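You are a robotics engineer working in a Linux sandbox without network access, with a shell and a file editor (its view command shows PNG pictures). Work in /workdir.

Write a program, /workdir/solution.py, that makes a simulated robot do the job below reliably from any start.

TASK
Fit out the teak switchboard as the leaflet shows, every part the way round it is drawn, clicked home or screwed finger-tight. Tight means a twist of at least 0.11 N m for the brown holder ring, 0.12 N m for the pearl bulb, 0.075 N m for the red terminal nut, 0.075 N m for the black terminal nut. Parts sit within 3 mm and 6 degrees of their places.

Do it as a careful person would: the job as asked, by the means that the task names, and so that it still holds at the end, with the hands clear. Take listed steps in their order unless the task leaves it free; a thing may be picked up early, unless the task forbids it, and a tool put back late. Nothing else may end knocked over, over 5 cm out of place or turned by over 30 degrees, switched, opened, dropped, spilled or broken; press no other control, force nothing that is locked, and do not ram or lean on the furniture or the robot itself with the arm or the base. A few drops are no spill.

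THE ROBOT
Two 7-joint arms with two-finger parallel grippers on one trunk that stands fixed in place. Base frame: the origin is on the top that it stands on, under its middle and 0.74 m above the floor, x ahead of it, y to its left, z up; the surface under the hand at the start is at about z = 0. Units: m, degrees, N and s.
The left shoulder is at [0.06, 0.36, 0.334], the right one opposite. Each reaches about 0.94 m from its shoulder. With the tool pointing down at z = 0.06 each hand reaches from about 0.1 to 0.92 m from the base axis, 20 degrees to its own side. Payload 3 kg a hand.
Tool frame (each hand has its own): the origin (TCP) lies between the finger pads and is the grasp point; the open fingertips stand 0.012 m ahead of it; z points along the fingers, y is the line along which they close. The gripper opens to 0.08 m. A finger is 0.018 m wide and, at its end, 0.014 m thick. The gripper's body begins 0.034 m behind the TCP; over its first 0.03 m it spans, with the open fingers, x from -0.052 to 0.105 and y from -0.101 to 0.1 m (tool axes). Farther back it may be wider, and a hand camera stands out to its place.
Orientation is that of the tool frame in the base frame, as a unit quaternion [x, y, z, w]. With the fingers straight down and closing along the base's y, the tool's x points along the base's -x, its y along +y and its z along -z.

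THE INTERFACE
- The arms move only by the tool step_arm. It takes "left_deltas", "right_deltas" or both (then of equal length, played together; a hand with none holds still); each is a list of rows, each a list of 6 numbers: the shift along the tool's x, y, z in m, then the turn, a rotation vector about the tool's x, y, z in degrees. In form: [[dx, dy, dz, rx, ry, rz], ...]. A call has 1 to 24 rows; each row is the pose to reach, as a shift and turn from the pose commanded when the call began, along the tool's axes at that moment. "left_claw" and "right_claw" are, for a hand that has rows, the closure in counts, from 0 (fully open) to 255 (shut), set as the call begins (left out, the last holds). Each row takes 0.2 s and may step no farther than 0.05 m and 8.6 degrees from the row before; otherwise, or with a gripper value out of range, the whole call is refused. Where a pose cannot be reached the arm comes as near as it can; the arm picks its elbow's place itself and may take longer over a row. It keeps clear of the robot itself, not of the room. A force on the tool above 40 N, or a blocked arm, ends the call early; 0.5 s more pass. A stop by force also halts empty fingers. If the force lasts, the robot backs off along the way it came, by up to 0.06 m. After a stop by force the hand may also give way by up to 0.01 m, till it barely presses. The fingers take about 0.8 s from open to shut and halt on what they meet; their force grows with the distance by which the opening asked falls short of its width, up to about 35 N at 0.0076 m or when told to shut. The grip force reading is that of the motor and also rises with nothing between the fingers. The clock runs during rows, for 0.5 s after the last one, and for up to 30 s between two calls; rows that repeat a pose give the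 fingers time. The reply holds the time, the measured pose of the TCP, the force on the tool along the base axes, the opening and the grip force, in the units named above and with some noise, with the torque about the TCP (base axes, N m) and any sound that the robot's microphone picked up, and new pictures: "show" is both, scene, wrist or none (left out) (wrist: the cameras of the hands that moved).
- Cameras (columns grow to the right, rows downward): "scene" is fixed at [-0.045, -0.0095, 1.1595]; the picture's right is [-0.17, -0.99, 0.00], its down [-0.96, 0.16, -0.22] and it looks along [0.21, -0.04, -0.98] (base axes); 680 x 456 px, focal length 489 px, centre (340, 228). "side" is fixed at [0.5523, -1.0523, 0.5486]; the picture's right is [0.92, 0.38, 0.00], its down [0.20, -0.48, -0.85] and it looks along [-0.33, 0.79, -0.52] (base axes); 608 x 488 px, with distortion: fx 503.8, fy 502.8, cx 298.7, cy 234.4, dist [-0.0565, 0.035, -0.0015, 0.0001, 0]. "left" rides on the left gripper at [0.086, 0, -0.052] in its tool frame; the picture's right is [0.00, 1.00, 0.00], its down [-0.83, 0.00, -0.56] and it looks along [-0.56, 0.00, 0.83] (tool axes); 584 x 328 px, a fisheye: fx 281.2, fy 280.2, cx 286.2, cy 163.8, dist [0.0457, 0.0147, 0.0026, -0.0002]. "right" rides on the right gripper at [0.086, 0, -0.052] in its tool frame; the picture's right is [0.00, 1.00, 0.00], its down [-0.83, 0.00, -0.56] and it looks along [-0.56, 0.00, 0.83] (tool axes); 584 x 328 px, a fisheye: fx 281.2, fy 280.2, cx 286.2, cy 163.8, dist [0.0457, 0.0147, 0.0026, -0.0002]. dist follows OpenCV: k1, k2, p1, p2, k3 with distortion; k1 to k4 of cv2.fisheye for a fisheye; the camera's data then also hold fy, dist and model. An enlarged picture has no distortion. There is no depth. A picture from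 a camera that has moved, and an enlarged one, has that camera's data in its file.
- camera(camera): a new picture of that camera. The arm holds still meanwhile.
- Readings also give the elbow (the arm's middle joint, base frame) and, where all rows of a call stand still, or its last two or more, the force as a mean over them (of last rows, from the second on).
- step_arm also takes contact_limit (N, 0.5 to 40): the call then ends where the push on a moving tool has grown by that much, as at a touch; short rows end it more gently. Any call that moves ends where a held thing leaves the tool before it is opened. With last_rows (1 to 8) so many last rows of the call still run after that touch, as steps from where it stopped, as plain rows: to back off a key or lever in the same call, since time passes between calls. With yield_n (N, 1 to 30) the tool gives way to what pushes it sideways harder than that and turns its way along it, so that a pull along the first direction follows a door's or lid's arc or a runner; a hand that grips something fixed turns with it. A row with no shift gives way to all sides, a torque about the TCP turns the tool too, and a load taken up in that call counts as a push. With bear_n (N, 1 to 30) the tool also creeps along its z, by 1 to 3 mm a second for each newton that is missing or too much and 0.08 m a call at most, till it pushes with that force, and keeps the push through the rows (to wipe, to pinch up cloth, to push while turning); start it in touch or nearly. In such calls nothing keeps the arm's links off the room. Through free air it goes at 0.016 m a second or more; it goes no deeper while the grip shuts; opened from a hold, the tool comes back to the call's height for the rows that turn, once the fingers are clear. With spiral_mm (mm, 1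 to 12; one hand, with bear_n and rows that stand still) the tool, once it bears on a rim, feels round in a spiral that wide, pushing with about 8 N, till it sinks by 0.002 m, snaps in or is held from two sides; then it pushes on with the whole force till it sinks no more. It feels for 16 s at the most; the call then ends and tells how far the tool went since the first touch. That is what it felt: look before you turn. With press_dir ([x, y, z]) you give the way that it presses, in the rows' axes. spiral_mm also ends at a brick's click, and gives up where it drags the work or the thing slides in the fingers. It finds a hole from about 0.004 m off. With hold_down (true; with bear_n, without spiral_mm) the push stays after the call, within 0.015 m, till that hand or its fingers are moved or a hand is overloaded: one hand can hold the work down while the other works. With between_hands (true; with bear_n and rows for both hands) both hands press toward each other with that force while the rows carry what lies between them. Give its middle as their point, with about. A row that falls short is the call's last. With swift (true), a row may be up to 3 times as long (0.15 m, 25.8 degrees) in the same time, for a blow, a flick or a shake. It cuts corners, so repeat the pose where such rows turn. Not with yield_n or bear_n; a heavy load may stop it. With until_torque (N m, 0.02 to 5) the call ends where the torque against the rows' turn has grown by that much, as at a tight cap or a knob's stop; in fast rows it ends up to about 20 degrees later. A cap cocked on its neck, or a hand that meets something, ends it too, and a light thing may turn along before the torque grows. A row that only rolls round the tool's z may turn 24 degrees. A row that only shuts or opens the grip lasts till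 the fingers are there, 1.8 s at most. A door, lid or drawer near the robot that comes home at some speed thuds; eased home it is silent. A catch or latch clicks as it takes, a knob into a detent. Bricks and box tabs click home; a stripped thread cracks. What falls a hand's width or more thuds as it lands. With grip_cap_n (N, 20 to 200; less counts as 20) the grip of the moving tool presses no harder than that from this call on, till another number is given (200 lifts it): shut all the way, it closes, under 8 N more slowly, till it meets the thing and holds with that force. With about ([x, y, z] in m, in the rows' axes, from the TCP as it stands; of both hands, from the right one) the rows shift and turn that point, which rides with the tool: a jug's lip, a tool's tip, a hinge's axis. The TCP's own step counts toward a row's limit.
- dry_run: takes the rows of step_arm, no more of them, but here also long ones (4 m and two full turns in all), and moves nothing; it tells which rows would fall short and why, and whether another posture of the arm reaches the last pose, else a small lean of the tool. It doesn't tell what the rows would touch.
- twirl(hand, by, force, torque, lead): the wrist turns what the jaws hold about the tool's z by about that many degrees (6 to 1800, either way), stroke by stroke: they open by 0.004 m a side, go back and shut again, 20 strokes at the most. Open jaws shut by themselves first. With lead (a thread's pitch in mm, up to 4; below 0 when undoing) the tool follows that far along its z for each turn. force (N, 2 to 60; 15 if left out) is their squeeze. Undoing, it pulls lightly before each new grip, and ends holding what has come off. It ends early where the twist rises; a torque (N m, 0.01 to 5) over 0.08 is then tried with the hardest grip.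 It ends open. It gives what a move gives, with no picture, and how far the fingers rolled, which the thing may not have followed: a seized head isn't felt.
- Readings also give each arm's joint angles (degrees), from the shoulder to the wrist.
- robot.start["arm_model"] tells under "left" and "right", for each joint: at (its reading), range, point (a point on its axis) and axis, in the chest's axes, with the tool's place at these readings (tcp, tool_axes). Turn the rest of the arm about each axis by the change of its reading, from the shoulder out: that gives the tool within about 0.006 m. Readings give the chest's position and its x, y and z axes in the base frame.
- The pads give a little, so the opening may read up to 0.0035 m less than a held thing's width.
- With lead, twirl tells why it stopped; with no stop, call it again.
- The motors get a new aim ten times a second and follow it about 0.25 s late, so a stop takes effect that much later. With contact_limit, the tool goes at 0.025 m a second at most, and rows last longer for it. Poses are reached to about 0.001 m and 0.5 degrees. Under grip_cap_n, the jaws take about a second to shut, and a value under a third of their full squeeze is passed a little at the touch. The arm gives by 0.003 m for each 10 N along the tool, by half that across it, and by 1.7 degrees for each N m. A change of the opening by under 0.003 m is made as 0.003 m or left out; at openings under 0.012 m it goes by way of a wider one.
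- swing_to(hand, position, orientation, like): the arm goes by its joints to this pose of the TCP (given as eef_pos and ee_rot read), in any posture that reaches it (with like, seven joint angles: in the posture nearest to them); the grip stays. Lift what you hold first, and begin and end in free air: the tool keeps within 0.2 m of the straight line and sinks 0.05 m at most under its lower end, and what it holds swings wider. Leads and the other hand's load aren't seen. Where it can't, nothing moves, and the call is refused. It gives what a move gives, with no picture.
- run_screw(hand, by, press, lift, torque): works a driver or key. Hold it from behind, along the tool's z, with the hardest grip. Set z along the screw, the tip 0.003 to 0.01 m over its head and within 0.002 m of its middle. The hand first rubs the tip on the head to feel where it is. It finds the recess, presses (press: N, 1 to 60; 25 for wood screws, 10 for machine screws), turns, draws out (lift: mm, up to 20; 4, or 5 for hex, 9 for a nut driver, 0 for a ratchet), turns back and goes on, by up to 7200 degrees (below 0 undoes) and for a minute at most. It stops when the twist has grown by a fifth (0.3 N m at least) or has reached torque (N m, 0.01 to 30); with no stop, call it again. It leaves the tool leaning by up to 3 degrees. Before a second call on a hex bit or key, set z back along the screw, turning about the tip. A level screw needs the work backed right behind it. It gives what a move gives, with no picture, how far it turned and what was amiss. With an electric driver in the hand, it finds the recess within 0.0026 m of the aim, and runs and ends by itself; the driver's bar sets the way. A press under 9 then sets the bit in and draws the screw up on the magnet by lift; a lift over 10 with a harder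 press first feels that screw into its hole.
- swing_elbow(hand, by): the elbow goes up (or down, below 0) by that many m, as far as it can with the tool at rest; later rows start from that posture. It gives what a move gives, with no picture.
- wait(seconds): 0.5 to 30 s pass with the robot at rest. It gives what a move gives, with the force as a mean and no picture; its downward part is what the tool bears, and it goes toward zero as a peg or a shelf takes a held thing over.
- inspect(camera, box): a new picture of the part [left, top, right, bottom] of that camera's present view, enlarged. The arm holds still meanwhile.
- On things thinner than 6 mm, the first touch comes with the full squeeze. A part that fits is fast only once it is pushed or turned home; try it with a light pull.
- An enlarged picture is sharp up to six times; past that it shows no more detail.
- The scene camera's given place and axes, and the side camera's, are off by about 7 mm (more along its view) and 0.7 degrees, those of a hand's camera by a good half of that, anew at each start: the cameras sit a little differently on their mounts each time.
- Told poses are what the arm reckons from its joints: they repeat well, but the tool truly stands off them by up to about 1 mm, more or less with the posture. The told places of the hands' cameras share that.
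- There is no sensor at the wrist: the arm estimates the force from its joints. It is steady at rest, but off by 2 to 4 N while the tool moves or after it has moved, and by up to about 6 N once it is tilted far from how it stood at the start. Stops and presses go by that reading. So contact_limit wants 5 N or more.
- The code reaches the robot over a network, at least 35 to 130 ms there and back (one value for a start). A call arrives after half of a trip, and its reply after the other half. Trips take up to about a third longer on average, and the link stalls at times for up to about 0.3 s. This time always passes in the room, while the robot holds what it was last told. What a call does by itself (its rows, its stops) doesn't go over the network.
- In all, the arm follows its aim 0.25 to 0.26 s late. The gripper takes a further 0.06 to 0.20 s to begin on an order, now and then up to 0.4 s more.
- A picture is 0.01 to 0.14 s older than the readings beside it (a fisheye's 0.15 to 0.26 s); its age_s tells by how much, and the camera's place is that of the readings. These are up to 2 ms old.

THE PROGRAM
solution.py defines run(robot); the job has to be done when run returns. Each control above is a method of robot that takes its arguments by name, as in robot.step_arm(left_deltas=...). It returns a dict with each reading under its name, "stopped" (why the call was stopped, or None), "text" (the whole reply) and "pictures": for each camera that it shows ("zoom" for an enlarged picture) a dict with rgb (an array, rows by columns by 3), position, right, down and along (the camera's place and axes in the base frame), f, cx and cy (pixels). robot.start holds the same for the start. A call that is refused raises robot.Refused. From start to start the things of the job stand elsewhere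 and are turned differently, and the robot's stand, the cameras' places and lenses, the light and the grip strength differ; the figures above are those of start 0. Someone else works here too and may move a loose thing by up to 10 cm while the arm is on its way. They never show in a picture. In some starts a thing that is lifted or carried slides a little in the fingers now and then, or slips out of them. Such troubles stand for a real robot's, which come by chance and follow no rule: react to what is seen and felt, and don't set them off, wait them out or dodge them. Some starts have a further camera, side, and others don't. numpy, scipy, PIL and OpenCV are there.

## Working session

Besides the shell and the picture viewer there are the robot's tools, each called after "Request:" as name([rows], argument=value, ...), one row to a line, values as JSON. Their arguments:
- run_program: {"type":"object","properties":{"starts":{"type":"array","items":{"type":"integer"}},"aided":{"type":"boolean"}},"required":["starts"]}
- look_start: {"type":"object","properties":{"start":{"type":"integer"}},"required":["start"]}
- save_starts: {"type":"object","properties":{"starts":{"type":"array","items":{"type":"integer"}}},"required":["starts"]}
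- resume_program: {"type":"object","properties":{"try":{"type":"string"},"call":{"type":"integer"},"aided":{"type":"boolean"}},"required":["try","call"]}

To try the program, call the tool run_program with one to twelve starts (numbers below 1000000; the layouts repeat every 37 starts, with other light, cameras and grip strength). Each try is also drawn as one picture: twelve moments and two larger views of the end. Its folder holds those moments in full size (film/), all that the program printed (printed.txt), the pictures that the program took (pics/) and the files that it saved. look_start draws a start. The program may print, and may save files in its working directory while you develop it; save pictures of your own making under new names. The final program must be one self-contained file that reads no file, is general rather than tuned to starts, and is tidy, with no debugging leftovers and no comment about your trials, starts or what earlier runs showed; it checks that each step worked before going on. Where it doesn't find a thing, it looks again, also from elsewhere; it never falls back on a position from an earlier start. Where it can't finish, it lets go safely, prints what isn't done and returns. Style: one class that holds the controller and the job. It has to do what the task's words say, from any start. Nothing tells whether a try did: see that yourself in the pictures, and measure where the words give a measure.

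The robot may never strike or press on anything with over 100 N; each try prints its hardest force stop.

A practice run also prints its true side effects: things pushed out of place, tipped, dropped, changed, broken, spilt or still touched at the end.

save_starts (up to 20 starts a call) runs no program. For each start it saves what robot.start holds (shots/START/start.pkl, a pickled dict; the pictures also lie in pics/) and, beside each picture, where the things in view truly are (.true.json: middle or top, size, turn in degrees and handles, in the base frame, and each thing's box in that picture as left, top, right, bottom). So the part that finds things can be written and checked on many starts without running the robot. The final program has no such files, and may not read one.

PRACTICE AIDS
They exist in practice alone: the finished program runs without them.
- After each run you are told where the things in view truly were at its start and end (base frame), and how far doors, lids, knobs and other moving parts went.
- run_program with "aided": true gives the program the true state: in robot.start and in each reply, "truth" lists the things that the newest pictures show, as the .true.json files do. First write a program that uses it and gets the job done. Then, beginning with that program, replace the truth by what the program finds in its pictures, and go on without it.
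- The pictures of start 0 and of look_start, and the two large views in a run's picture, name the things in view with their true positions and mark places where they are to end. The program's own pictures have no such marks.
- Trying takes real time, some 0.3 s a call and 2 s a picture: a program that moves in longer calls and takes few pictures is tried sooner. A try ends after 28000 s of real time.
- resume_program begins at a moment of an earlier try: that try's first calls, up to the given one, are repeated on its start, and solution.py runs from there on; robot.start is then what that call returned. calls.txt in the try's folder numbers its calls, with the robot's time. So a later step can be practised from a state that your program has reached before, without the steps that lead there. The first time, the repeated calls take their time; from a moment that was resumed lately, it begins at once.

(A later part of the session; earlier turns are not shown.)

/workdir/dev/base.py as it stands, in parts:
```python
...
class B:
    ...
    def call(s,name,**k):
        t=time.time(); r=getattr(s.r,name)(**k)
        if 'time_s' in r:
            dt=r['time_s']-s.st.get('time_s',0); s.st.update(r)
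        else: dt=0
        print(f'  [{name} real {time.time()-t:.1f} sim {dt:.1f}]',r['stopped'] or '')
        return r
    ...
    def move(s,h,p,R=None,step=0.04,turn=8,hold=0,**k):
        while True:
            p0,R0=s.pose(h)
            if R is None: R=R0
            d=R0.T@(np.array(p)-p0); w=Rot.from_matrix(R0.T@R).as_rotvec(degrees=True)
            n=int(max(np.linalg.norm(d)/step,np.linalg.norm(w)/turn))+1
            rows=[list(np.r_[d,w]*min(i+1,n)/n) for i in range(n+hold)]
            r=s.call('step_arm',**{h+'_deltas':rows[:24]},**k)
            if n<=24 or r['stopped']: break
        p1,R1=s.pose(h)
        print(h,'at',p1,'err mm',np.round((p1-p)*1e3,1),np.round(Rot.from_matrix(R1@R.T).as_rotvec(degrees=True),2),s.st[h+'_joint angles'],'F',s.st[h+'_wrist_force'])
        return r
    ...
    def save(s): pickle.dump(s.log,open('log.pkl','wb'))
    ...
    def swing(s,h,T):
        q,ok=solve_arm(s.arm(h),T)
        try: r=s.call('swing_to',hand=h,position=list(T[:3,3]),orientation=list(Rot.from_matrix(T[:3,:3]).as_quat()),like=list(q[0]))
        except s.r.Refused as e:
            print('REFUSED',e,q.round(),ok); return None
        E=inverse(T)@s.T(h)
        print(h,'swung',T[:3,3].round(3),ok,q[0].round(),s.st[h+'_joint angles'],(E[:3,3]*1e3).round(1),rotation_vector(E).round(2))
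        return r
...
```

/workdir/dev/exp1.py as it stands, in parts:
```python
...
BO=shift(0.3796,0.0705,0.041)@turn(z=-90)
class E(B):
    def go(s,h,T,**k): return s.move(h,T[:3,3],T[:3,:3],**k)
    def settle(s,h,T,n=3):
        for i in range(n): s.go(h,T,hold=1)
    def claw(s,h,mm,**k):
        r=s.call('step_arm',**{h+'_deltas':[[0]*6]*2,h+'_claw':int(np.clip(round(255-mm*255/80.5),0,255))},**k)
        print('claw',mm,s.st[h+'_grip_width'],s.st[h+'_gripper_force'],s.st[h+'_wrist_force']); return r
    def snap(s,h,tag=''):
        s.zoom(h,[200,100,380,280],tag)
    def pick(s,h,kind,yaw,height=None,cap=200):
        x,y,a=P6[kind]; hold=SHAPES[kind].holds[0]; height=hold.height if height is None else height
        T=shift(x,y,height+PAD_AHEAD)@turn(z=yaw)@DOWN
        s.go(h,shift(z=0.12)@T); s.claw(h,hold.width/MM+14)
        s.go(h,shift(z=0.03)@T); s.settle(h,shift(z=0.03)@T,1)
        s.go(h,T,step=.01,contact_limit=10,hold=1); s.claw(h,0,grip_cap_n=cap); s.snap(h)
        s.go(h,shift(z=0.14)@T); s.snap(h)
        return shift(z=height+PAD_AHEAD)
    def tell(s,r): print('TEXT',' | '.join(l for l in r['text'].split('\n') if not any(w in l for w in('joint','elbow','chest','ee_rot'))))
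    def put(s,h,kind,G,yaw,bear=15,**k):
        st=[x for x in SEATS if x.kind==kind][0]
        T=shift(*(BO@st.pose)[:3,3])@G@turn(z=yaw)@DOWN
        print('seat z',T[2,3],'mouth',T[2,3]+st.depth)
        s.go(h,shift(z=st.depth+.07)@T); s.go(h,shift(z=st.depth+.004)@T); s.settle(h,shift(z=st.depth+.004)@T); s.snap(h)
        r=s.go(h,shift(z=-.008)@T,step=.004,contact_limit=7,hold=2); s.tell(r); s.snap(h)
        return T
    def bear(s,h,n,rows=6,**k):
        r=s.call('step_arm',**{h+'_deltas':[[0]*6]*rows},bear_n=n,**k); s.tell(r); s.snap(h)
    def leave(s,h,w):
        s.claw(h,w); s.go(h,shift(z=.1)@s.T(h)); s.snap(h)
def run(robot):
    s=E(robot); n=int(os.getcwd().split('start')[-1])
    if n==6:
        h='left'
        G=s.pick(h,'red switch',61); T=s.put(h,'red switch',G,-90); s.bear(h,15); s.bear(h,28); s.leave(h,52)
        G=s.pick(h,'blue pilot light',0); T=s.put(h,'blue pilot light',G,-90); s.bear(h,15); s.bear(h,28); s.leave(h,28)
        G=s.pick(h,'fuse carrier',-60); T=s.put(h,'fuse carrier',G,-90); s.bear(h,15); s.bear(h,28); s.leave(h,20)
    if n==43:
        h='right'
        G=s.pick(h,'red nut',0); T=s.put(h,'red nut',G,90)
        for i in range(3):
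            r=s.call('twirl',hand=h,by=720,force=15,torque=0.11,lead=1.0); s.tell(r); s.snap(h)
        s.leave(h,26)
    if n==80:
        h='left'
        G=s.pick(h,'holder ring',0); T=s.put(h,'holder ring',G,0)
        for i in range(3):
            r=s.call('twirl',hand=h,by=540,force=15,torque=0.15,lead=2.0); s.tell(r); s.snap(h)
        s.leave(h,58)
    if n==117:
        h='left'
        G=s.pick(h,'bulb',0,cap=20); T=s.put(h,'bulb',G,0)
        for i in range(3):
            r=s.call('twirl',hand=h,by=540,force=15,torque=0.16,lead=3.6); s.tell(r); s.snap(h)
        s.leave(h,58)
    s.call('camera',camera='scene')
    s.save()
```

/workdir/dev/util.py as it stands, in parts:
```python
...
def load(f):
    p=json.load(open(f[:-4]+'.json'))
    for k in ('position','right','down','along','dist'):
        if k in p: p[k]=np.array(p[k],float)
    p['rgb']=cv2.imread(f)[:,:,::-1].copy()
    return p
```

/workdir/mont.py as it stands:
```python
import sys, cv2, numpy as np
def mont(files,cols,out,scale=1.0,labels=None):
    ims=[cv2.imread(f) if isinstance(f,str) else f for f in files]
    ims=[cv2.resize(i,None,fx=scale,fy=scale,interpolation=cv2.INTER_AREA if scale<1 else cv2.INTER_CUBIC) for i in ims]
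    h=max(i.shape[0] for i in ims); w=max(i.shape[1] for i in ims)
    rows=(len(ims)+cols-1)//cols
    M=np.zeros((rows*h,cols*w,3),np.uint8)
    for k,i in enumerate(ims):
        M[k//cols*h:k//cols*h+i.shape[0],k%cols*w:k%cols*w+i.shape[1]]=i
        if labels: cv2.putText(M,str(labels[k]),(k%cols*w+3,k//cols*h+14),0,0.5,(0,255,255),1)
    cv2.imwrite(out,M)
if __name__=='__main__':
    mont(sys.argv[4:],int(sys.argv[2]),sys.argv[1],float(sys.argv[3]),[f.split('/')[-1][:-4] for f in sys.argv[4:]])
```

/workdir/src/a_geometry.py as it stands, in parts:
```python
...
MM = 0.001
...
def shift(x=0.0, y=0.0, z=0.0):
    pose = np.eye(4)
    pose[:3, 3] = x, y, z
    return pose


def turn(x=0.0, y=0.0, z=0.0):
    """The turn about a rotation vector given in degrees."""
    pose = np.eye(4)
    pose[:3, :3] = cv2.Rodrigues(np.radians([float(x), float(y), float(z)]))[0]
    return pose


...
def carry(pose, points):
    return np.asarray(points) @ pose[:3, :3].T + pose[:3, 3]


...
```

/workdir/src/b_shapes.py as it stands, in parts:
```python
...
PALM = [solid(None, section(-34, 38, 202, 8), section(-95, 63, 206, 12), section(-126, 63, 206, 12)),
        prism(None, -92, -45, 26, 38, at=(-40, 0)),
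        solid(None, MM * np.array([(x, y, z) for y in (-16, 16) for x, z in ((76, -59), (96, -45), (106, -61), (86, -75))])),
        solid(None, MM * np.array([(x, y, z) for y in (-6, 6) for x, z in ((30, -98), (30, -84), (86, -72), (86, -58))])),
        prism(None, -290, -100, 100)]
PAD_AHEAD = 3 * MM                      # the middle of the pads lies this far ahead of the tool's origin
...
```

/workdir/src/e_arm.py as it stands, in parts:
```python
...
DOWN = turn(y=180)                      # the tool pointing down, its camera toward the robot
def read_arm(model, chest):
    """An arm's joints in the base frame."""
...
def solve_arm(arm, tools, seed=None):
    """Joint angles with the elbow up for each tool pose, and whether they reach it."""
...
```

View /workdir/runs/009_start80/film.png

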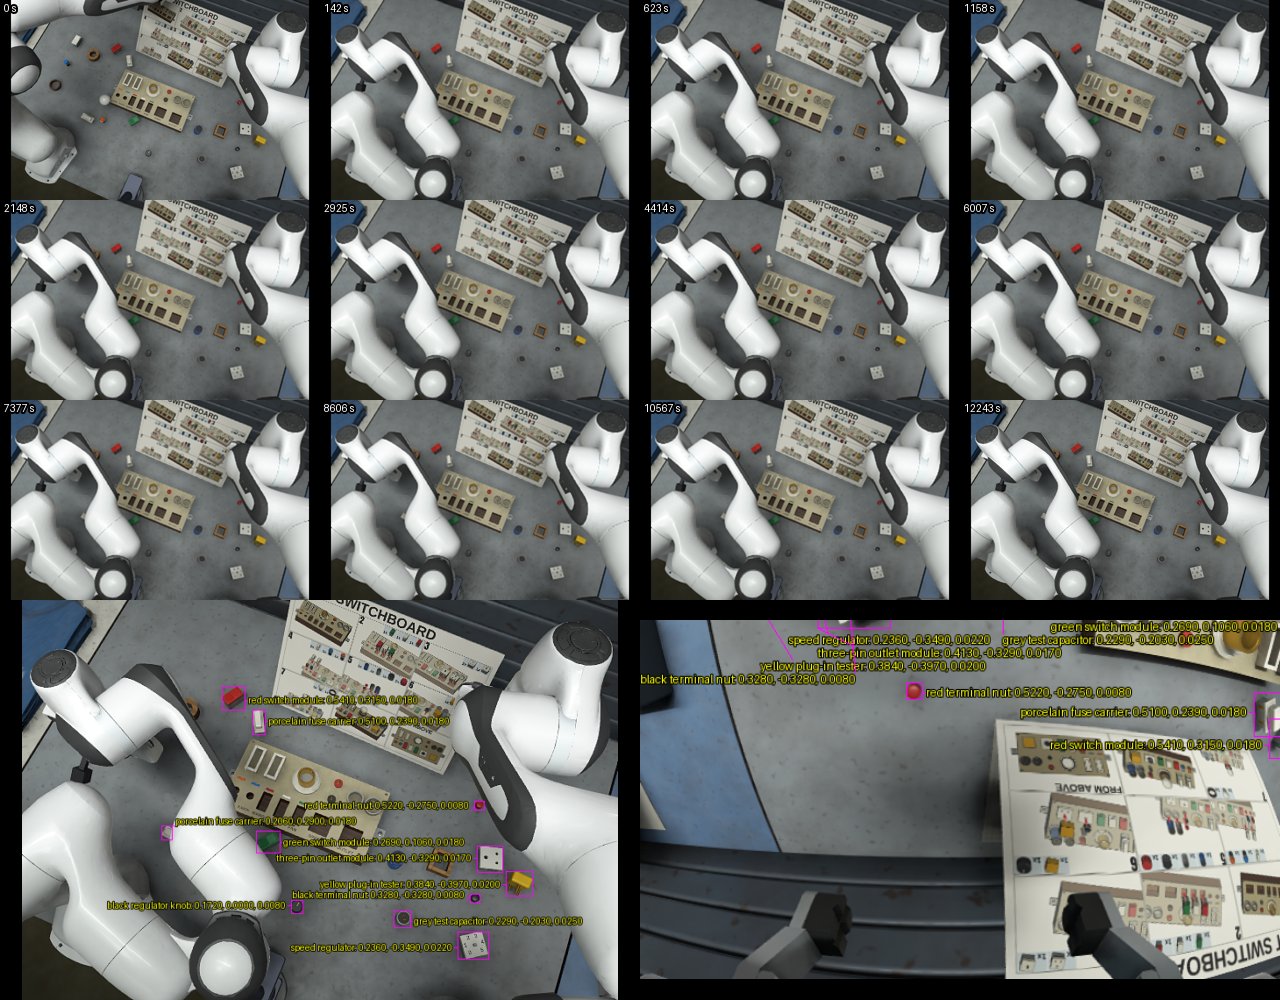

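```bash
cd /workdir
for s in 43 117; do grep -v "^  \[" runs/009_start$s/printed.txt | grep -v TEXT | cut -c1-200; done; cat runs/009_start117/pics/000_scene.json; ls runs/009_start117/pics | tail -3; cat runs/009_start117/pics/027_scene.json; python3 mont.py v/a.png 6 0.4 $(ls runs/009_start6/pics/*zoom.png | head -14) $(ls runs/009_start43/pics/*zoom.png) $(ls runs/009_start117/pics/*zoom.png)
```

```text
right at [ 0.522  -0.2751  0.1326] err mm [ 0.  -0.1 -0.4] [ 0.   -0.11 -0.11] [6.3, 7.7, 3.9, 143.5, -1.2, 28.8, 11.3] F [-0.3, -0.5, 2.1]
claw 30.0 0.0294 0.1 [-0.4, -0.6, 2.0]
right at [ 0.5218 -0.2746  0.0432] err mm [-0.2  0.4  0.2] [0. 0. 0.] [7.3, 22.1, 2.6, 141.7, -3.5, 16.2, 13.0] F [-0.1, 0.1, 0.5]
right at [ 0.5216 -0.2747  0.0431] err mm [-0.4  0.3  0.1] [ 0.   -0.11 -0.11] [7.3, 22.1, 2.5, 141.8, -3.5, 16.1, 13.1] F [0.1, 0.3, 0.6]
right at [ 0.5228 -0.2752  0.0132] err mm [ 0.8 -0.2  0.2] [ 0.   -0.11  0.  ] [7.8, 27.3, 1.8, 140.2, -4.0, 12.5, 13.4] F [-0.8, 0.2, 2.3]
claw 0 0.0146 34.3 [-0.5, 0.1, 2.0]
right at [ 0.5218 -0.2757  0.153 ] err mm [-0.2 -0.7 -0. ] [-0.11  0.34 -0.11] [6.1, 4.9, 4.2, 143.0, -0.7, 32.6, 10.9] F [0.2, -1.0, 0.4]
seat z 0.06 mouth 0.06999999999999999
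right at [0.4369 0.0189 0.1405] err mm [1.3 0.4 0.5] [ 0.41 -0.24 -0.49] [20.7, 16.4, 23.9, 130.7, -11.5, 34.4, -36.3] F [-0.3, -0.4, 1.0]
right at [0.4352 0.0187 0.0746] err mm [-0.4  0.2  0.6] [-0.16 -0.    0.16] [23.9, 25.4, 19.7, 129.7, -18.4, 27.6, -31.9] F [0.2, 0.5, 2.2]
right at [0.4359 0.0188 0.0731] err mm [ 0.3  0.3 -0.9] [-0.24  0.08  0.  ] [23.9, 25.6, 19.6, 129.5, -18.4, 27.6, -31.8] F [0.6, -0.1, 1.3]
right at [0.436  0.018  0.0747] err mm [ 0.4 -0.5  0.7] [0.32 0.16 0.08] [23.4, 25.4, 20.0, 129.8, -17.9, 27.2, -32.4] F [0.3, 0.3, 0.2]
right at [0.4355 0.0183 0.0733] err mm [-0.1 -0.2 -0.7] [-0.16  0.16  0.16] [23.9, 25.5, 19.6, 129.6, -18.4, 27.6, -31.8] F [0.3, 0.1, 0.8]
right at [0.436  0.0184 0.0662] err mm [ 0.4 -0.1 14.2] [-0.08  0.24  0.16] [24.2, 26.6, 19.2, 129.3, -18.9, 26.8, -31.6] F [0.4, -0.4, 2.5]
claw 26 0.0246 0.1 [-0.5, -1.3, 0.9]
right at [0.4362 0.0177 0.1627] err mm [-0.4 -0.1 -0.2] [0. 0. 0.] [59.5, 12.4, -14.3, 130.9, 4.9, 36.7, 77.3] F [0.1, -0.2, 0.6]
left at [0.2982 0.2482 0.1737] err mm [ 0.2  0.2 -0.1] [ 0.11 -0.23  0.  ] [-24.9, -67.5, 69.0, 173.8, 66.7, 69.6, -18.7] F [-1.4, -1.2, 0.6]
claw 59.0 0.0589 0.1 [-1.1, -0.9, 0.5]
left at [0.2977 0.2476 0.0842] err mm [-0.3 -0.4  0.4] [0. 0. 0.] [-36.7, -63.0, 95.6, 171.8, 91.3, 62.5, -27.4] F [-0.4, -1.0, 0.6]
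left at [0.2977 0.2476 0.0841] err mm [-0.3 -0.4  0.3] [ 0.   -0.11  0.  ] [-36.6, -63.0, 95.6, 171.8, 91.4, 62.4, -27.4] F [-0.5, -0.7, 0.4]
left at [0.2976 0.2482 0.0545] err mm [-0.4  0.2  0.7] [ 0.   -0.11  0.  ] [-42.1, -61.9, 104.3, 169.8, 98.7, 59.9, -30.7] F [-2.2, -1.3, 1.0]
claw 0 0.0435 16.5 [-2.3, -1.0, 0.2]
left at [0.2976 0.2488 0.1933] err mm [-0.4  0.8 -0.5] [0. 0. 0.] [-26.8, -74.8, 66.9, 172.8, 65.3, 77.8, -19.9] F [-0.5, -0.2, -0.1]
seat z 0.1028 mouth 0.1288
left at [0.4164 0.0813 0.1982] err mm [ 0.8 -1.2 -0.6] [0. 0. 0.] [-49.6, -57.8, 84.7, 139.8, 64.4, 69.1, -6.1] F [0.2, 0.7, 0.0]
left at [0.4152 0.0835 0.1339] err mm [-0.4  1.   1.1] [ 0.   -0.11  0.  ] [-54.5, -54.4, 96.1, 141.1, 69.8, 59.4, -8.1] F [0.6, -0.3, 0.4]
left at [0.4154 0.0818 0.1322] err mm [-0.2 -0.7 -0.6] [ 0.   -0.11  0.  ] [-54.8, -54.5, 96.5, 140.8, 69.9, 59.4, -8.0] F [0.5, -0.8, -0.1]
left at [0.4161 0.083  0.133 ] err mm [0.5 0.5 0.2] [-0.11  0.34 -0.  ] [-55.2, -54.3, 96.3, 140.6, 69.6, 59.9, -8.2] F [-0.1, -1.3, -0.7]
left at [0.4155 0.0819 0.133 ] err mm [-0.1 -0.6  0.2] [ 0.   -0.11  0.  ] [-54.7, -54.5, 96.3, 140.9, 69.8, 59.4, -7.9] F [0.8, -0.2, -1.5]
left at [0.4158 0.0821 0.115 ] err mm [ 0.2 -0.4 20.2] [ 0.   -0.11  0.  ] [-56.7, -54.6, 99.7, 140.6, 72.0, 57.6, -9.0] F [-1.5, 0.7, 0.8]
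claw 58 0.0576 0.2 [-1.4, -1.2, 0.4]
left at [0.4166 0.0818 0.2054] err mm [ 0.4 -0.2  0.7] [0. 0. 0.] [-39.5, -22.5, 79.0, 144.0, 31.7, 44.7, -103.6] F [-0.7, -1.2, -0.4]
{"position": [-0.0939, 0.0106, 0.886], "right": [0.1586, -0.9873, 0.0], "down": [-0.8793, -0.1413, -0.4548], "along": [0.4491, 0.0721, -0.8906], "f": 301.1, "cx": 340.0, "cy": 228.0, "age_s": 0.098}032_zoom.png
033_scene.json
033_scene.pngcat: runs/009_start117/pics/027_scene.json: No such file or directory
```

View /workdir/v/a.png

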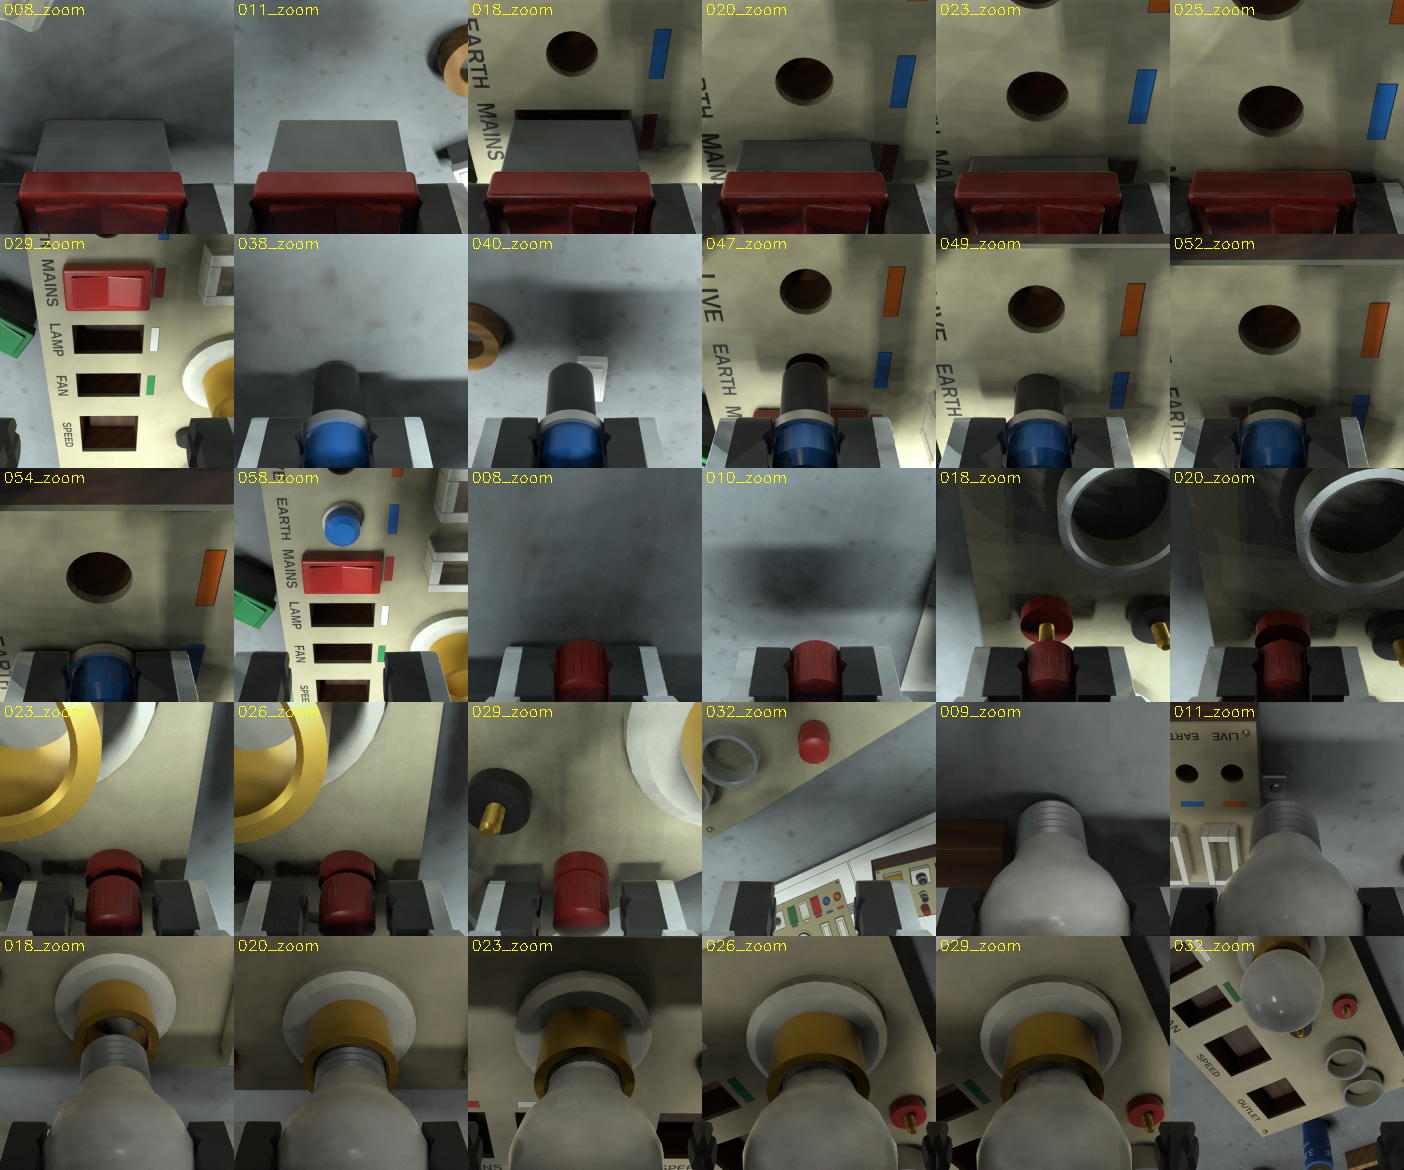

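```bash
cd /workdir && python3 - <<'EOF'
s=open('dev/base.py').read()
s=s.replace("        while True:\n","        for _ in range(3):\n")
s=s.replace("        t=time.time(); r=getattr","        if time.time()-s.t0>LIMIT: raise SystemExit('watchdog')\n        t=time.time(); r=getattr")
s=s.replace("print(f'  [{name}","print(f'  [{name}")
open('dev/base.py','w').write(s)
e=open('dev/exp1.py').read()
e=e[:e.index('def run(robot)')]
e=e.replace("s.go(h,shift(z=0.12)@T); s.claw","s.swing(h,shift(z=0.14)@T); s.claw").replace("s.go(h,shift(z=st.depth+.07)@T);","s.swing(h,shift(z=st.depth+.09)@T);").replace("s.settle(h,shift(z=st.depth+.004)@T);","s.settle(h,shift(z=st.depth+.004)@T,1);")
e=e.replace("bear=15,**k):","off=(0,0),**k):").replace("T=shift(*(BO@st.pose)[:3,3])@G","T=shift(off[0]*MM,off[1]*MM)@shift(*(BO@st.pose)[:3,3])@G")
e=e.replace("'joint','elbow','chest','ee_rot'","'joint','elbow','chest','ee_rot','right_' if s.h=='left' else 'left_'")
e+='''
LIMIT=420
def run(robot):
    import sys
    out=sys.stdout; sys.stdout=open('log.txt','w',buffering=1)
    try: work(robot)
    except SystemExit as e: print(e)
    finally: sys.stdout=out
def work(robot):
    s=E(robot); n=int(os.getcwd().split('start')[-1])
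    h=s.h='right' if n in(154,) else 'left'
    o='left' if h=='right' else 'right'; k=1 if o=='left' else -1
    s.swing(o,shift(0.25,k*0.689,0.38)@turn(z=k*60)@DOWN)
    def pull():
        r=s.go(h,shift(z=.011)@s.T(h),step=.003,hold=2); s.tell(r)
    if n==6:
        G=s.pick(h,'fuse carrier',30); T=s.put(h,'fuse carrier',G,0); s.bear(h,15,10); s.bear(h,28,10); pull(); s.leave(h,20)
        G=s.pick(h,'white switch',-94); T=s.put(h,'white switch',G,-90,(1.5,0)); s.bear(h,28,3,spiral_mm=3); s.bear(h,28); pull(); s.leave(h,52)
        G=s.pick(h,'red switch',61); T=s.put(h,'red switch',G,-90,(2,2)); s.bear(h,28,3,spiral_mm=4); s.bear(h,28); s.leave(h,52)
    if n==43:
        G=s.pick(h,'grey capacitor',-139); T=s.put(h,'grey capacitor',G,-180); s.bear(h,15,10); s.bear(h,28,10); pull(); s.leave(h,36)
        G=s.pick(h,'blue pilot light',0); T=s.put(h,'blue pilot light',G,-90,(2,0)); s.bear(h,28,3,spiral_mm=3); s.bear(h,28); s.leave(h,28)
    if n==191:
        G=s.pick(h,'grey capacitor',-139); T=s.put(h,'grey capacitor',G,-120); s.bear(h,15,10); s.bear(h,28,10); pull(); s.leave(h,36)
    if n==80:
        G=s.pick(h,'holder ring',0); T=s.put(h,'holder ring',G,0)
        for i in range(4):
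            r=s.call('twirl',hand=h,by=720,force=15,torque=0.15,lead=2.0); s.tell(r); s.snap(h); print(s.st[h+'_joint angles'])
            if r['stopped']: break
        s.leave(h,58)
    if n in(117,228):
        G=s.pick(h,'regulator',-146); T=s.put(h,'regulator',G,-180); s.bear(h,15,10); s.bear(h,28,10); s.leave(h,52)
        G=s.pick(h,'knob',-99); T=s.put(h,'knob',G,-90 if n==117 else -60); s.bear(h,15,10); s.bear(h,28,10); pull(); s.leave(h,32)
    if n==154:
        G=s.pick(h,'outlet',17+90); T=s.put(h,'outlet',G,0); s.bear(h,28,14); s.leave(h,52)
        P=shift(0.384,-0.397,0.02)@turn(z=86)@turn(x=90)@shift(z=-0.0225)
        G=shift(0,0.002,0.0324)@turn(x=-34)@turn(z=-90)@DOWN@shift(z=-PAD_AHEAD-0.002)
        T=P@G
        s.swing(h,shift(z=.14)@T); s.claw(h,56); s.snap(h); s.go(h,shift(z=.04)@T); s.go(h,T,step=.01,contact_limit=10,hold=1); s.claw(h,0); s.snap(h)
        s.go(h,shift(z=.1)@T)
        P=shift(*carry(BO,(0.310,-0.010,0))[:2],0.0036)@turn(z=-90); T=P@G
        s.go(h,shift(z=.1)@T); s.go(h,shift(z=.025)@T,hold=1); s.snap(h); s.tell(s.go(h,shift(z=-.004)@T,step=.004,contact_limit=7,hold=1)); s.snap(h)
        s.leave(h,52)
        G=shift(z=0.037); T=P@G@turn(z=180)@DOWN
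        s.swing(h,shift(z=.1)@T); s.snap(h); s.go(h,shift(z=.03)@T); s.go(h,T,step=.01,contact_limit=10,hold=1); s.claw(h,0); s.go(h,shift(z=.1)@T); s.snap(h)
        T=s.put(h,'tester',G,90); s.bear(h,15,10); s.bear(h,28,10); s.bear(h,28,10); s.leave(h,52)
    s.call('camera',camera='scene')
    s.save()
'''
open('dev/exp2.py','w').write(e)
EOF
cat src/a_geometry.py src/b_shapes.py src/e_arm.py dev/base.py dev/exp2.py > solution.py; grep -n "while" solution.py; python3 - <<'EOF'
exec(open('/workdir/solution.py').read())
st=pickle.load(open('/workdir/shots/6/start.pkl','rb'))
arm=read_arm(st['arm_model']['right'],np.array([0,0,.334]))
for z,t in((-90,34),(90,58)):
  G=shift(0,0.002,0.0324)@turn(x=-t)@turn(z=z)@DOWN@shift(z=-PAD_AHEAD-0.002)
  for P in (shift(0.384,-0.397,0.02)@turn(z=86)@turn(x=90)@shift(z=-0.0225),shift(*carry(BO,(0.310,-0.010,0))[:2],0.0036)@turn(z=-90)):
    q,ok=solve_arm(arm,P@G); print(z,q.round(),ok,min(carry(P@G,b.corners)[:,2].min() for b in PALM))
print(arm.limits, arm.points, arm.axes)
EOF
```

```text
-90 [[ -5.  35.  -0. 124.  -1.  77.  -1.]] [ True] 0.006020653828120157
-90 [[  16.   20.    1.  144.   12.   50. -173.]] [ True] 0.023769359894560357
90 [[  -6.   22.   -0.  143.   -1.   47. -181.]] [ True] 0.013530155441433607
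90 [[ 13.  34.   1. 125.  12.  78.   6.]] [ True] 0.017549414115369682
[[-164.  164.]
 [ -99.   99.]
 [-164.  164.]
 [   6.  174.]
 [-164.  164.]
 [ -33.  179.]
 [-209.  119.]] [[ 0.06   -0.36    0.334 ]
 [ 0.06   -0.36    0.334 ]
 [ 0.0171 -0.3675  0.647 ]
 [ 0.0958 -0.3457  0.6583]
 [ 0.4566 -0.2481  0.5377]
 [ 0.4566 -0.2481  0.5377]
 [ 0.5417 -0.2254  0.4308]] [[ 0.00000000e+00  0.00000000e+00  1.00000000e+00]
 [-1.72193556e-01  9.85063135e-01  0.00000000e+00]
 [-1.35904933e-01 -2.38008639e-02  9.90435949e-01]
 [-2.65200432e-01  9.64101571e-01 -1.33000217e-02]
 [ 8.36687538e-01  2.23296674e-01 -5.00092551e-01]
 [-2.57799577e-01  9.66198415e-01  0.00000000e+00]
 [ 2.99999985e-04  9.99999950e-05 -9.99999950e-01]]
```

```bash
cd /workdir && sed -i 's/0.0036)@turn(z=-90); T=P@G/0.0036)@turn(z=180); T=P@G/; s/turn(x=-34)/turn(x=-36)/' dev/exp2.py && cat src/a_geometry.py src/b_shapes.py src/e_arm.py dev/base.py dev/exp2.py > solution.py
```

```text
(no output)
```

Request:
run_program(starts=[6,43,80,117,154,191,228], aided=true)

```text
start 6: the program ran to its end; ended at 92 s after 70 calls; force stops 1, the hardest at 40 N; side effects: none; picture: runs/010_start6/film.png
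truly, at the start (base frame, m): red switch module middle [0.541, 0.315, 0.018], turned 61.0 degrees; white switch module middle [0.506, 0.498, 0.018], turned 86.0 degrees; green switch module middle [0.269, 0.106, 0.018], turned 53.0 degrees; speed regulator middle [0.236, -0.349, 0.022], turned -56.0 degrees; black regulator knob middle [0.172, 0.0, 0.008], turned -99.0 degrees; three-pin outlet module middle [0.413, -0.329, 0.017], turned 17.0 degrees; yellow plug-in tester middle [0.384, -0.397, 0.02], turned 86.0 degrees; orange pilot light middle [0.223, 0.227, 0.019], turned -15.0 degrees; blue pilot light middle [0.393, 0.488, 0.019], turned 26.0 degrees; porcelain fuse carrier middle [0.51, 0.239, 0.018], turned 120.0 degrees; porcelain fuse carrier middle [0.206, 0.29, 0.018], turned -5.0 degrees; brown holder ring middle [0.284, 0.49, 0.008], turned 175.0 degrees; pearl bulb middle [0.298, 0.248, 0.037], turned 150.0 degrees; red terminal nut middle [0.522, -0.275, 0.008], turned -60.0 degrees; black terminal nut middle [0.328, -0.328, 0.008], turned 152.0 degrees; grey test capacitor middle [0.229, -0.203, 0.025], turned -49.0 degrees
truly, at the end (base frame, m): red switch module middle [0.546, 0.366, 0.018], turned 67.0 degrees; white switch module middle [0.34, 0.107, 0.036], turned 90.0 degrees; green switch module middle [0.269, 0.106, 0.018], turned 53.0 degrees; speed regulator middle [0.236, -0.349, 0.022], turned -56.0 degrees; black regulator knob middle [0.172, 0.0, 0.008], turned -99.0 degrees; three-pin outlet module middle [0.413, -0.329, 0.017], turned 17.0 degrees; yellow plug-in tester middle [0.384, -0.397, 0.02], turned 86.0 degrees; orange pilot light middle [0.223, 0.227, 0.019], turned -15.0 degrees; blue pilot light middle [0.393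, 0.488, 0.019], turned 26.0 degrees; porcelain fuse carrier middle [0.434, 0.443, 0.012], turned 74.0 degrees; porcelain fuse carrier middle [0.206, 0.29, 0.018], turned -5.0 degrees; brown holder ring middle [0.284, 0.49, 0.008], turned 175.0 degrees; pearl bulb middle [0.298, 0.248, 0.037], turned 150.0 degrees; red terminal nut middle [0.522, -0.275, 0.008], turned -60.0 degrees; black terminal nut middle [0.328, -0.328, 0.008], turned 152.0 degrees; grey test capacitor middle [0.229, -0.203, 0.025], turned -49.0 degrees

start 43: the program ran to its end; ended at 60 s after 47 calls; force stops 0; side effects: none; picture: runs/010_start43/film.png
truly, at the start (base frame, m): red switch module middle [0.541, 0.316, 0.018], turned 61.0 degrees; white switch module middle [0.506, 0.498, 0.018], turned 87.0 degrees; green switch module middle [0.269, 0.106, 0.018], turned 53.0 degrees; speed regulator middle [0.236, -0.349, 0.022], turned -56.0 degrees; black regulator knob middle [0.172, 0.0, 0.008], turned -99.0 degrees; three-pin outlet module middle [0.413, -0.328, 0.017], turned 17.0 degrees; yellow plug-in tester middle [0.384, -0.397, 0.02], turned 86.0 degrees; orange pilot light middle [0.222, 0.227, 0.019], turned -15.0 degrees; blue pilot light middle [0.393, 0.488, 0.019], turned 26.0 degrees; porcelain fuse carrier middle [0.51, 0.239, 0.018], turned 120.0 degrees; porcelain fuse carrier middle [0.206, 0.29, 0.018], turned -5.0 degrees; brown holder ring middle [0.284, 0.49, 0.008], turned 175.0 degrees; pearl bulb middle [0.298, 0.248, 0.037], turned 150.0 degrees; red terminal nut middle [0.522, -0.275, 0.008], turned -60.0 degrees; black terminal nut middle [0.329, -0.328, 0.008], turned 152.0 degrees; grey test capacitor middle [0.229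, -0.203, 0.025], turned -49.0 degrees
truly, at the end (base frame, m): red switch module middle [0.541, 0.316, 0.018], turned 61.0 degrees; white switch module middle [0.506, 0.498, 0.018], turned 87.0 degrees; green switch module middle [0.269, 0.106, 0.018], turned 53.0 degrees; speed regulator middle [0.236, -0.349, 0.022], turned -56.0 degrees; black regulator knob middle [0.172, 0.0, 0.008], turned -99.0 degrees; three-pin outlet module middle [0.413, -0.328, 0.017], turned 17.0 degrees; yellow plug-in tester middle [0.384, -0.397, 0.02], turned 86.0 degrees; orange pilot light middle [0.222, 0.227, 0.019], turned -15.0 degrees; blue pilot light middle [0.34, 0.178, 0.038], turned -64.0 degrees; porcelain fuse carrier middle [0.51, 0.239, 0.018], turned 120.0 degrees; porcelain fuse carrier middle [0.206, 0.29, 0.018], turned -5.0 degrees; brown holder ring middle [0.284, 0.49, 0.008], turned 175.0 degrees; pearl bulb middle [0.298, 0.248, 0.037], turned 150.0 degrees; red terminal nut middle [0.522, -0.275, 0.008], turned -60.0 degrees; black terminal nut middle [0.329, -0.328, 0.008], turned 152.0 degrees; grey test capacitor middle [0.416, -0.027, 0.067], turned -90.0 degrees

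start 80: the program ran to its end; ended at 48 s after 24 calls; force stops 0; side effects: none; picture: runs/010_start80/film.png
truly, at the start (base frame, m): red switch module middle [0.541, 0.315, 0.018], turned 61.0 degrees; white switch module middle [0.506, 0.498, 0.018], turned 86.0 degrees; green switch module middle [0.269, 0.106, 0.018], turned 53.0 degrees; speed regulator middle [0.236, -0.349, 0.022], turned -56.0 degrees; black regulator knob middle [0.172, 0.0, 0.008], turned -99.0 degrees; three-pin outlet module middle [0.413, -0.329, 0.017], turned 17.0 degrees; yellow plug-in tester middle [0.384, -0.397, 0.02], turned 86.0 degrees; orange pilot light middle [0.223, 0.227, 0.019], turned -15.0 degrees; blue pilot light middle [0.393, 0.488, 0.019], turned 26.0 degrees; porcelain fuse carrier middle [0.51, 0.239, 0.018], turned 120.0 degrees; porcelain fuse carrier middle [0.206, 0.29, 0.018], turned -5.0 degrees; brown holder ring middle [0.284, 0.49, 0.008], turned 175.0 degrees; pearl bulb middle [0.298, 0.248, 0.037], turned 150.0 degrees; red terminal nut middle [0.522, -0.275, 0.008], turned -60.0 degrees; black terminal nut middle [0.328, -0.328, 0.008], turned 152.0 degrees; grey test capacitor middle [0.229, -0.203, 0.025], turned -49.0 degrees
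truly, at the end (base frame, m): red switch module middle [0.541, 0.315, 0.018], turned 61.0 degrees; white switch module middle [0.506, 0.498, 0.018], turned 86.0 degrees; green switch module middle [0.269, 0.106, 0.018], turned 53.0 degrees; speed regulator middle [0.236, -0.349, 0.022], turned -56.0 degrees; black regulator knob middle [0.172, 0.0, 0.008], turned -99.0 degrees; three-pin outlet module middle [0.413, -0.329, 0.017], turned 17.0 degrees; yellow plug-in tester middle [0.384, -0.397, 0.02], turned 86.0 degrees; orange pilot light middle [0.223, 0.227, 0.019], turned -15.0 degrees; blue pilot light middle [0.393, 0.488, 0.019], turned 26.0 degrees; porcelain fuse carrier middle [0.51, 0.239, 0.018], turned 120.0 degrees; porcelain fuse carrier middle [0.206, 0.29, 0.018], turned -5.0 degrees; brown holder ring middle [0.313, 0.435, 0.008], turned 54.0 degrees; pearl bulb middle [0.298, 0.248, 0.037], turned 150.0 degrees; red terminal nut middle [0.522, -0.275, 0.008], turned -60.0 degrees; black terminal nut middle [0.328, -0.328, 0.008], turned 152.0 degrees; grey test capacitor middle [0.229, -0.203, 0.025], turned -49.0 degrees

start 117: the program ran to its end; ended at 63 s after 47 calls; force stops 0; side effects: none; picture: runs/010_start117/film.png
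truly, at the start (base frame, m): red switch module middle [0.541, 0.316, 0.018], turned 61.0 degrees; white switch module middle [0.506, 0.498, 0.018], turned 87.0 degrees; green switch module middle [0.269, 0.106, 0.018], turned 53.0 degrees; speed regulator middle [0.236, -0.349, 0.022], turned -56.0 degrees; black regulator knob middle [0.172, 0.0, 0.008], turned -99.0 degrees; three-pin outlet module middle [0.413, -0.328, 0.017], turned 17.0 degrees; yellow plug-in tester middle [0.384, -0.397, 0.02], turned 86.0 degrees; orange pilot light middle [0.222, 0.227, 0.019], turned -15.0 degrees; blue pilot light middle [0.393, 0.488, 0.019], turned 26.0 degrees; porcelain fuse carrier middle [0.51, 0.239, 0.018], turned 120.0 degrees; porcelain fuse carrier middle [0.206, 0.29, 0.018], turned -5.0 degrees; brown holder ring middle [0.284, 0.49, 0.008], turned 175.0 degrees; pearl bulb middle [0.298, 0.248, 0.037], turned 150.0 degrees; red terminal nut middle [0.522, -0.275, 0.008], turned -60.0 degrees; black terminal nut middle [0.329, -0.328, 0.008], turned 152.0 degrees; grey test capacitor middle [0.229, -0.203, 0.025], turned -49.0 degrees
truly, at the end (base frame, m): red switch module middle [0.541, 0.316, 0.018], turned 61.0 degrees; white switch module middle [0.506, 0.498, 0.018], turned 87.0 degrees; green switch module middle [0.269, 0.106, 0.018], turned 53.0 degrees; speed regulator middle [0.34, 0.018, 0.04], turned -90.0 degrees; black regulator knob middle [0.34, 0.018, 0.06], turned -89.0 degrees; three-pin outlet module middle [0.413, -0.328, 0.017], turned 17.0 degrees; yellow plug-in tester middle [0.384, -0.397, 0.02], turned 86.0 degrees; orange pilot light middle [0.222, 0.227, 0.019], turned -15.0 degrees; blue pilot light middle [0.393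, 0.488, 0.019], turned 26.0 degrees; porcelain fuse carrier middle [0.51, 0.239, 0.018], turned 120.0 degrees; porcelain fuse carrier middle [0.206, 0.29, 0.018], turned -5.0 degrees; brown holder ring middle [0.284, 0.49, 0.008], turned 175.0 degrees; pearl bulb middle [0.298, 0.248, 0.037], turned 150.0 degrees; red terminal nut middle [0.522, -0.275, 0.008], turned -60.0 degrees; black terminal nut middle [0.329, -0.328, 0.008], turned 152.0 degrees; grey test capacitor middle [0.253, -0.086, 0.014], turned -8.0 degrees

start 154: the program ran to its end; ended at 80 s after 60 calls; force stops 0; side effects: none; picture: runs/010_start154/film.png
truly, at the start (base frame, m): red switch module middle [0.541, 0.316, 0.018], turned 61.0 degrees; white switch module middle [0.506, 0.498, 0.018], turned 87.0 degrees; green switch module middle [0.269, 0.106, 0.018], turned 53.0 degrees; speed regulator middle [0.236, -0.349, 0.022], turned -56.0 degrees; black regulator knob middle [0.172, 0.0, 0.008], turned -99.0 degrees; three-pin outlet module middle [0.413, -0.328, 0.017], turned 17.0 degrees; yellow plug-in tester middle [0.384, -0.397, 0.02], turned 86.0 degrees; orange pilot light middle [0.222, 0.227, 0.019], turned -15.0 degrees; blue pilot light middle [0.393, 0.488, 0.019], turned 26.0 degrees; porcelain fuse carrier middle [0.51, 0.239, 0.018], turned 120.0 degrees; porcelain fuse carrier middle [0.206, 0.29, 0.018], turned -5.0 degrees; brown holder ring middle [0.284, 0.49, 0.008], turned 175.0 degrees; pearl bulb middle [0.298, 0.248, 0.037], turned 150.0 degrees; red terminal nut middle [0.522, -0.275, 0.008], turned -60.0 degrees; black terminal nut middle [0.329, -0.328, 0.008], turned 152.0 degrees; grey test capacitor middle [0.229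, -0.203, 0.025], turned -49.0 degrees
truly, at the end (base frame, m): red switch module middle [0.541, 0.316, 0.018], turned 61.0 degrees; white switch module middle [0.506, 0.498, 0.018], turned 87.0 degrees; green switch module middle [0.269, 0.106, 0.018], turned 53.0 degrees; speed regulator middle [0.236, -0.349, 0.022], turned -56.0 degrees; black regulator knob middle [0.172, 0.0, 0.008], turned -99.0 degrees; three-pin outlet module middle [0.34, -0.048, 0.035], turned -90.0 degrees; yellow plug-in tester middle [0.34, -0.048, 0.053], turned -90.0 degrees; orange pilot light middle [0.222, 0.227, 0.019], turned -15.0 degrees; blue pilot light middle [0.393, 0.488, 0.019], turned 26.0 degrees; porcelain fuse carrier middle [0.51, 0.239, 0.018], turned 120.0 degrees; porcelain fuse carrier middle [0.206, 0.29, 0.018], turned -5.0 degrees; brown holder ring middle [0.284, 0.49, 0.008], turned 175.0 degrees; pearl bulb middle [0.298, 0.248, 0.037], turned 150.0 degrees; red terminal nut middle [0.522, -0.275, 0.008], turned -60.0 degrees; black terminal nut middle [0.329, -0.328, 0.008], turned 152.0 degrees; grey test capacitor middle [0.229, -0.203, 0.025], turned -49.0 degrees

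start 191: the program ran to its end; ended at 30 s after 25 calls; force stops 1, the hardest at 40 N; side effects: none; picture: runs/010_start191/film.png
truly, at the start (base frame, m): red switch module middle [0.541, 0.315, 0.018], turned 61.0 degrees; white switch module middle [0.506, 0.498, 0.018], turned 86.0 degrees; green switch module middle [0.269, 0.106, 0.018], turned 53.0 degrees; speed regulator middle [0.236, -0.349, 0.022], turned -56.0 degrees; black regulator knob middle [0.172, 0.0, 0.008], turned -99.0 degrees; three-pin outlet module middle [0.413, -0.329, 0.017], turned 17.0 degrees; yellow plug-in tester middle [0.384, -0.397, 0.02], turned 86.0 degrees; orange pilot light middle [0.223, 0.227, 0.019], turned -15.0 degrees; blue pilot light middle [0.393, 0.488, 0.019], turned 26.0 degrees; porcelain fuse carrier middle [0.51, 0.239, 0.018], turned 120.0 degrees; porcelain fuse carrier middle [0.206, 0.29, 0.018], turned -5.0 degrees; brown holder ring middle [0.284, 0.49, 0.008], turned 175.0 degrees; pearl bulb middle [0.298, 0.248, 0.037], turned 150.0 degrees; red terminal nut middle [0.522, -0.275, 0.008], turned -60.0 degrees; black terminal nut middle [0.328, -0.328, 0.008], turned 152.0 degrees; grey test capacitor middle [0.229, -0.203, 0.025], turned -49.0 degrees
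truly, at the end (base frame, m): red switch module middle [0.541, 0.315, 0.018], turned 61.0 degrees; white switch module middle [0.506, 0.498, 0.018], turned 86.0 degrees; green switch module middle [0.269, 0.106, 0.018], turned 53.0 degrees; speed regulator middle [0.236, -0.349, 0.022], turned -56.0 degrees; black regulator knob middle [0.172, 0.0, 0.008], turned -99.0 degrees; three-pin outlet module middle [0.413, -0.329, 0.017], turned 17.0 degrees; yellow plug-in tester middle [0.384, -0.397, 0.02], turned 86.0 degrees; orange pilot light middle [0.223, 0.227, 0.019], turned -15.0 degrees; blue pilot light middle [0.393, 0.488, 0.019], turned 26.0 degrees; porcelain fuse carrier middle [0.51, 0.239, 0.018], turned 120.0 degrees; porcelain fuse carrier middle [0.206, 0.29, 0.018], turned -5.0 degrees; brown holder ring middle [0.284, 0.49, 0.008], turned 175.0 degrees; pearl bulb middle [0.298, 0.248, 0.037], turned 150.0 degrees; red terminal nut middle [0.522, -0.275, 0.008], turned -60.0 degrees; black terminal nut middle [0.328, -0.328, 0.008], turned 152.0 degrees; grey test capacitor middle [0.299, -0.198, 0.025], turned -50.0 degrees

start 228: the program ran to its end; ended at 59 s after 47 calls; force stops 0; side effects: none; picture: runs/010_start228/film.png
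truly, at the start (base frame, m): red switch module middle [0.541, 0.316, 0.018], turned 61.0 degrees; white switch module middle [0.506, 0.498, 0.018], turned 87.0 degrees; green switch module middle [0.269, 0.106, 0.018], turned 53.0 degrees; speed regulator middle [0.236, -0.349, 0.022], turned -56.0 degrees; black regulator knob middle [0.172, 0.0, 0.008], turned -99.0 degrees; three-pin outlet module middle [0.413, -0.328, 0.017], turned 17.0 degrees; yellow plug-in tester middle [0.384, -0.397, 0.02], turned 86.0 degrees; orange pilot light middle [0.222, 0.227, 0.019], turned -15.0 degrees; blue pilot light middle [0.393, 0.488, 0.019], turned 26.0 degrees; porcelain fuse carrier middle [0.51, 0.239, 0.018], turned 120.0 degrees; porcelain fuse carrier middle [0.206, 0.29, 0.018], turned -5.0 degrees; brown holder ring middle [0.284, 0.49, 0.008], turned 175.0 degrees; pearl bulb middle [0.298, 0.248, 0.037], turned 150.0 degrees; red terminal nut middle [0.522, -0.275, 0.008], turned -60.0 degrees; black terminal nut middle [0.329, -0.328, 0.008], turned 152.0 degrees; grey test capacitor middle [0.229, -0.203, 0.025], turned -49.0 degrees
truly, at the end (base frame, m): red switch module middle [0.541, 0.316, 0.018], turned 61.0 degrees; white switch module middle [0.506, 0.498, 0.018], turned 87.0 degrees; green switch module middle [0.269, 0.106, 0.018], turned 53.0 degrees; speed regulator middle [0.34, 0.018, 0.04], turned -90.0 degrees; black regulator knob middle [0.119, -0.061, 0.008], turned -108.0 degrees; three-pin outlet module middle [0.413, -0.328, 0.017], turned 17.0 degrees; yellow plug-in tester middle [0.384, -0.397, 0.02], turned 86.0 degrees; orange pilot light middle [0.222, 0.227, 0.019], turned -15.0 degrees; blue pilot light middle [0.393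, 0.488, 0.019], turned 26.0 degrees; porcelain fuse carrier middle [0.51, 0.239, 0.018], turned 120.0 degrees; porcelain fuse carrier middle [0.206, 0.29, 0.018], turned -5.0 degrees; brown holder ring middle [0.284, 0.49, 0.008], turned 175.0 degrees; pearl bulb middle [0.298, 0.248, 0.037], turned 150.0 degrees; red terminal nut middle [0.522, -0.275, 0.008], turned -60.0 degrees; black terminal nut middle [0.329, -0.328, 0.008], turned 152.0 degrees; grey test capacitor middle [0.229, -0.203, 0.025], turned -49.0 degrees
```

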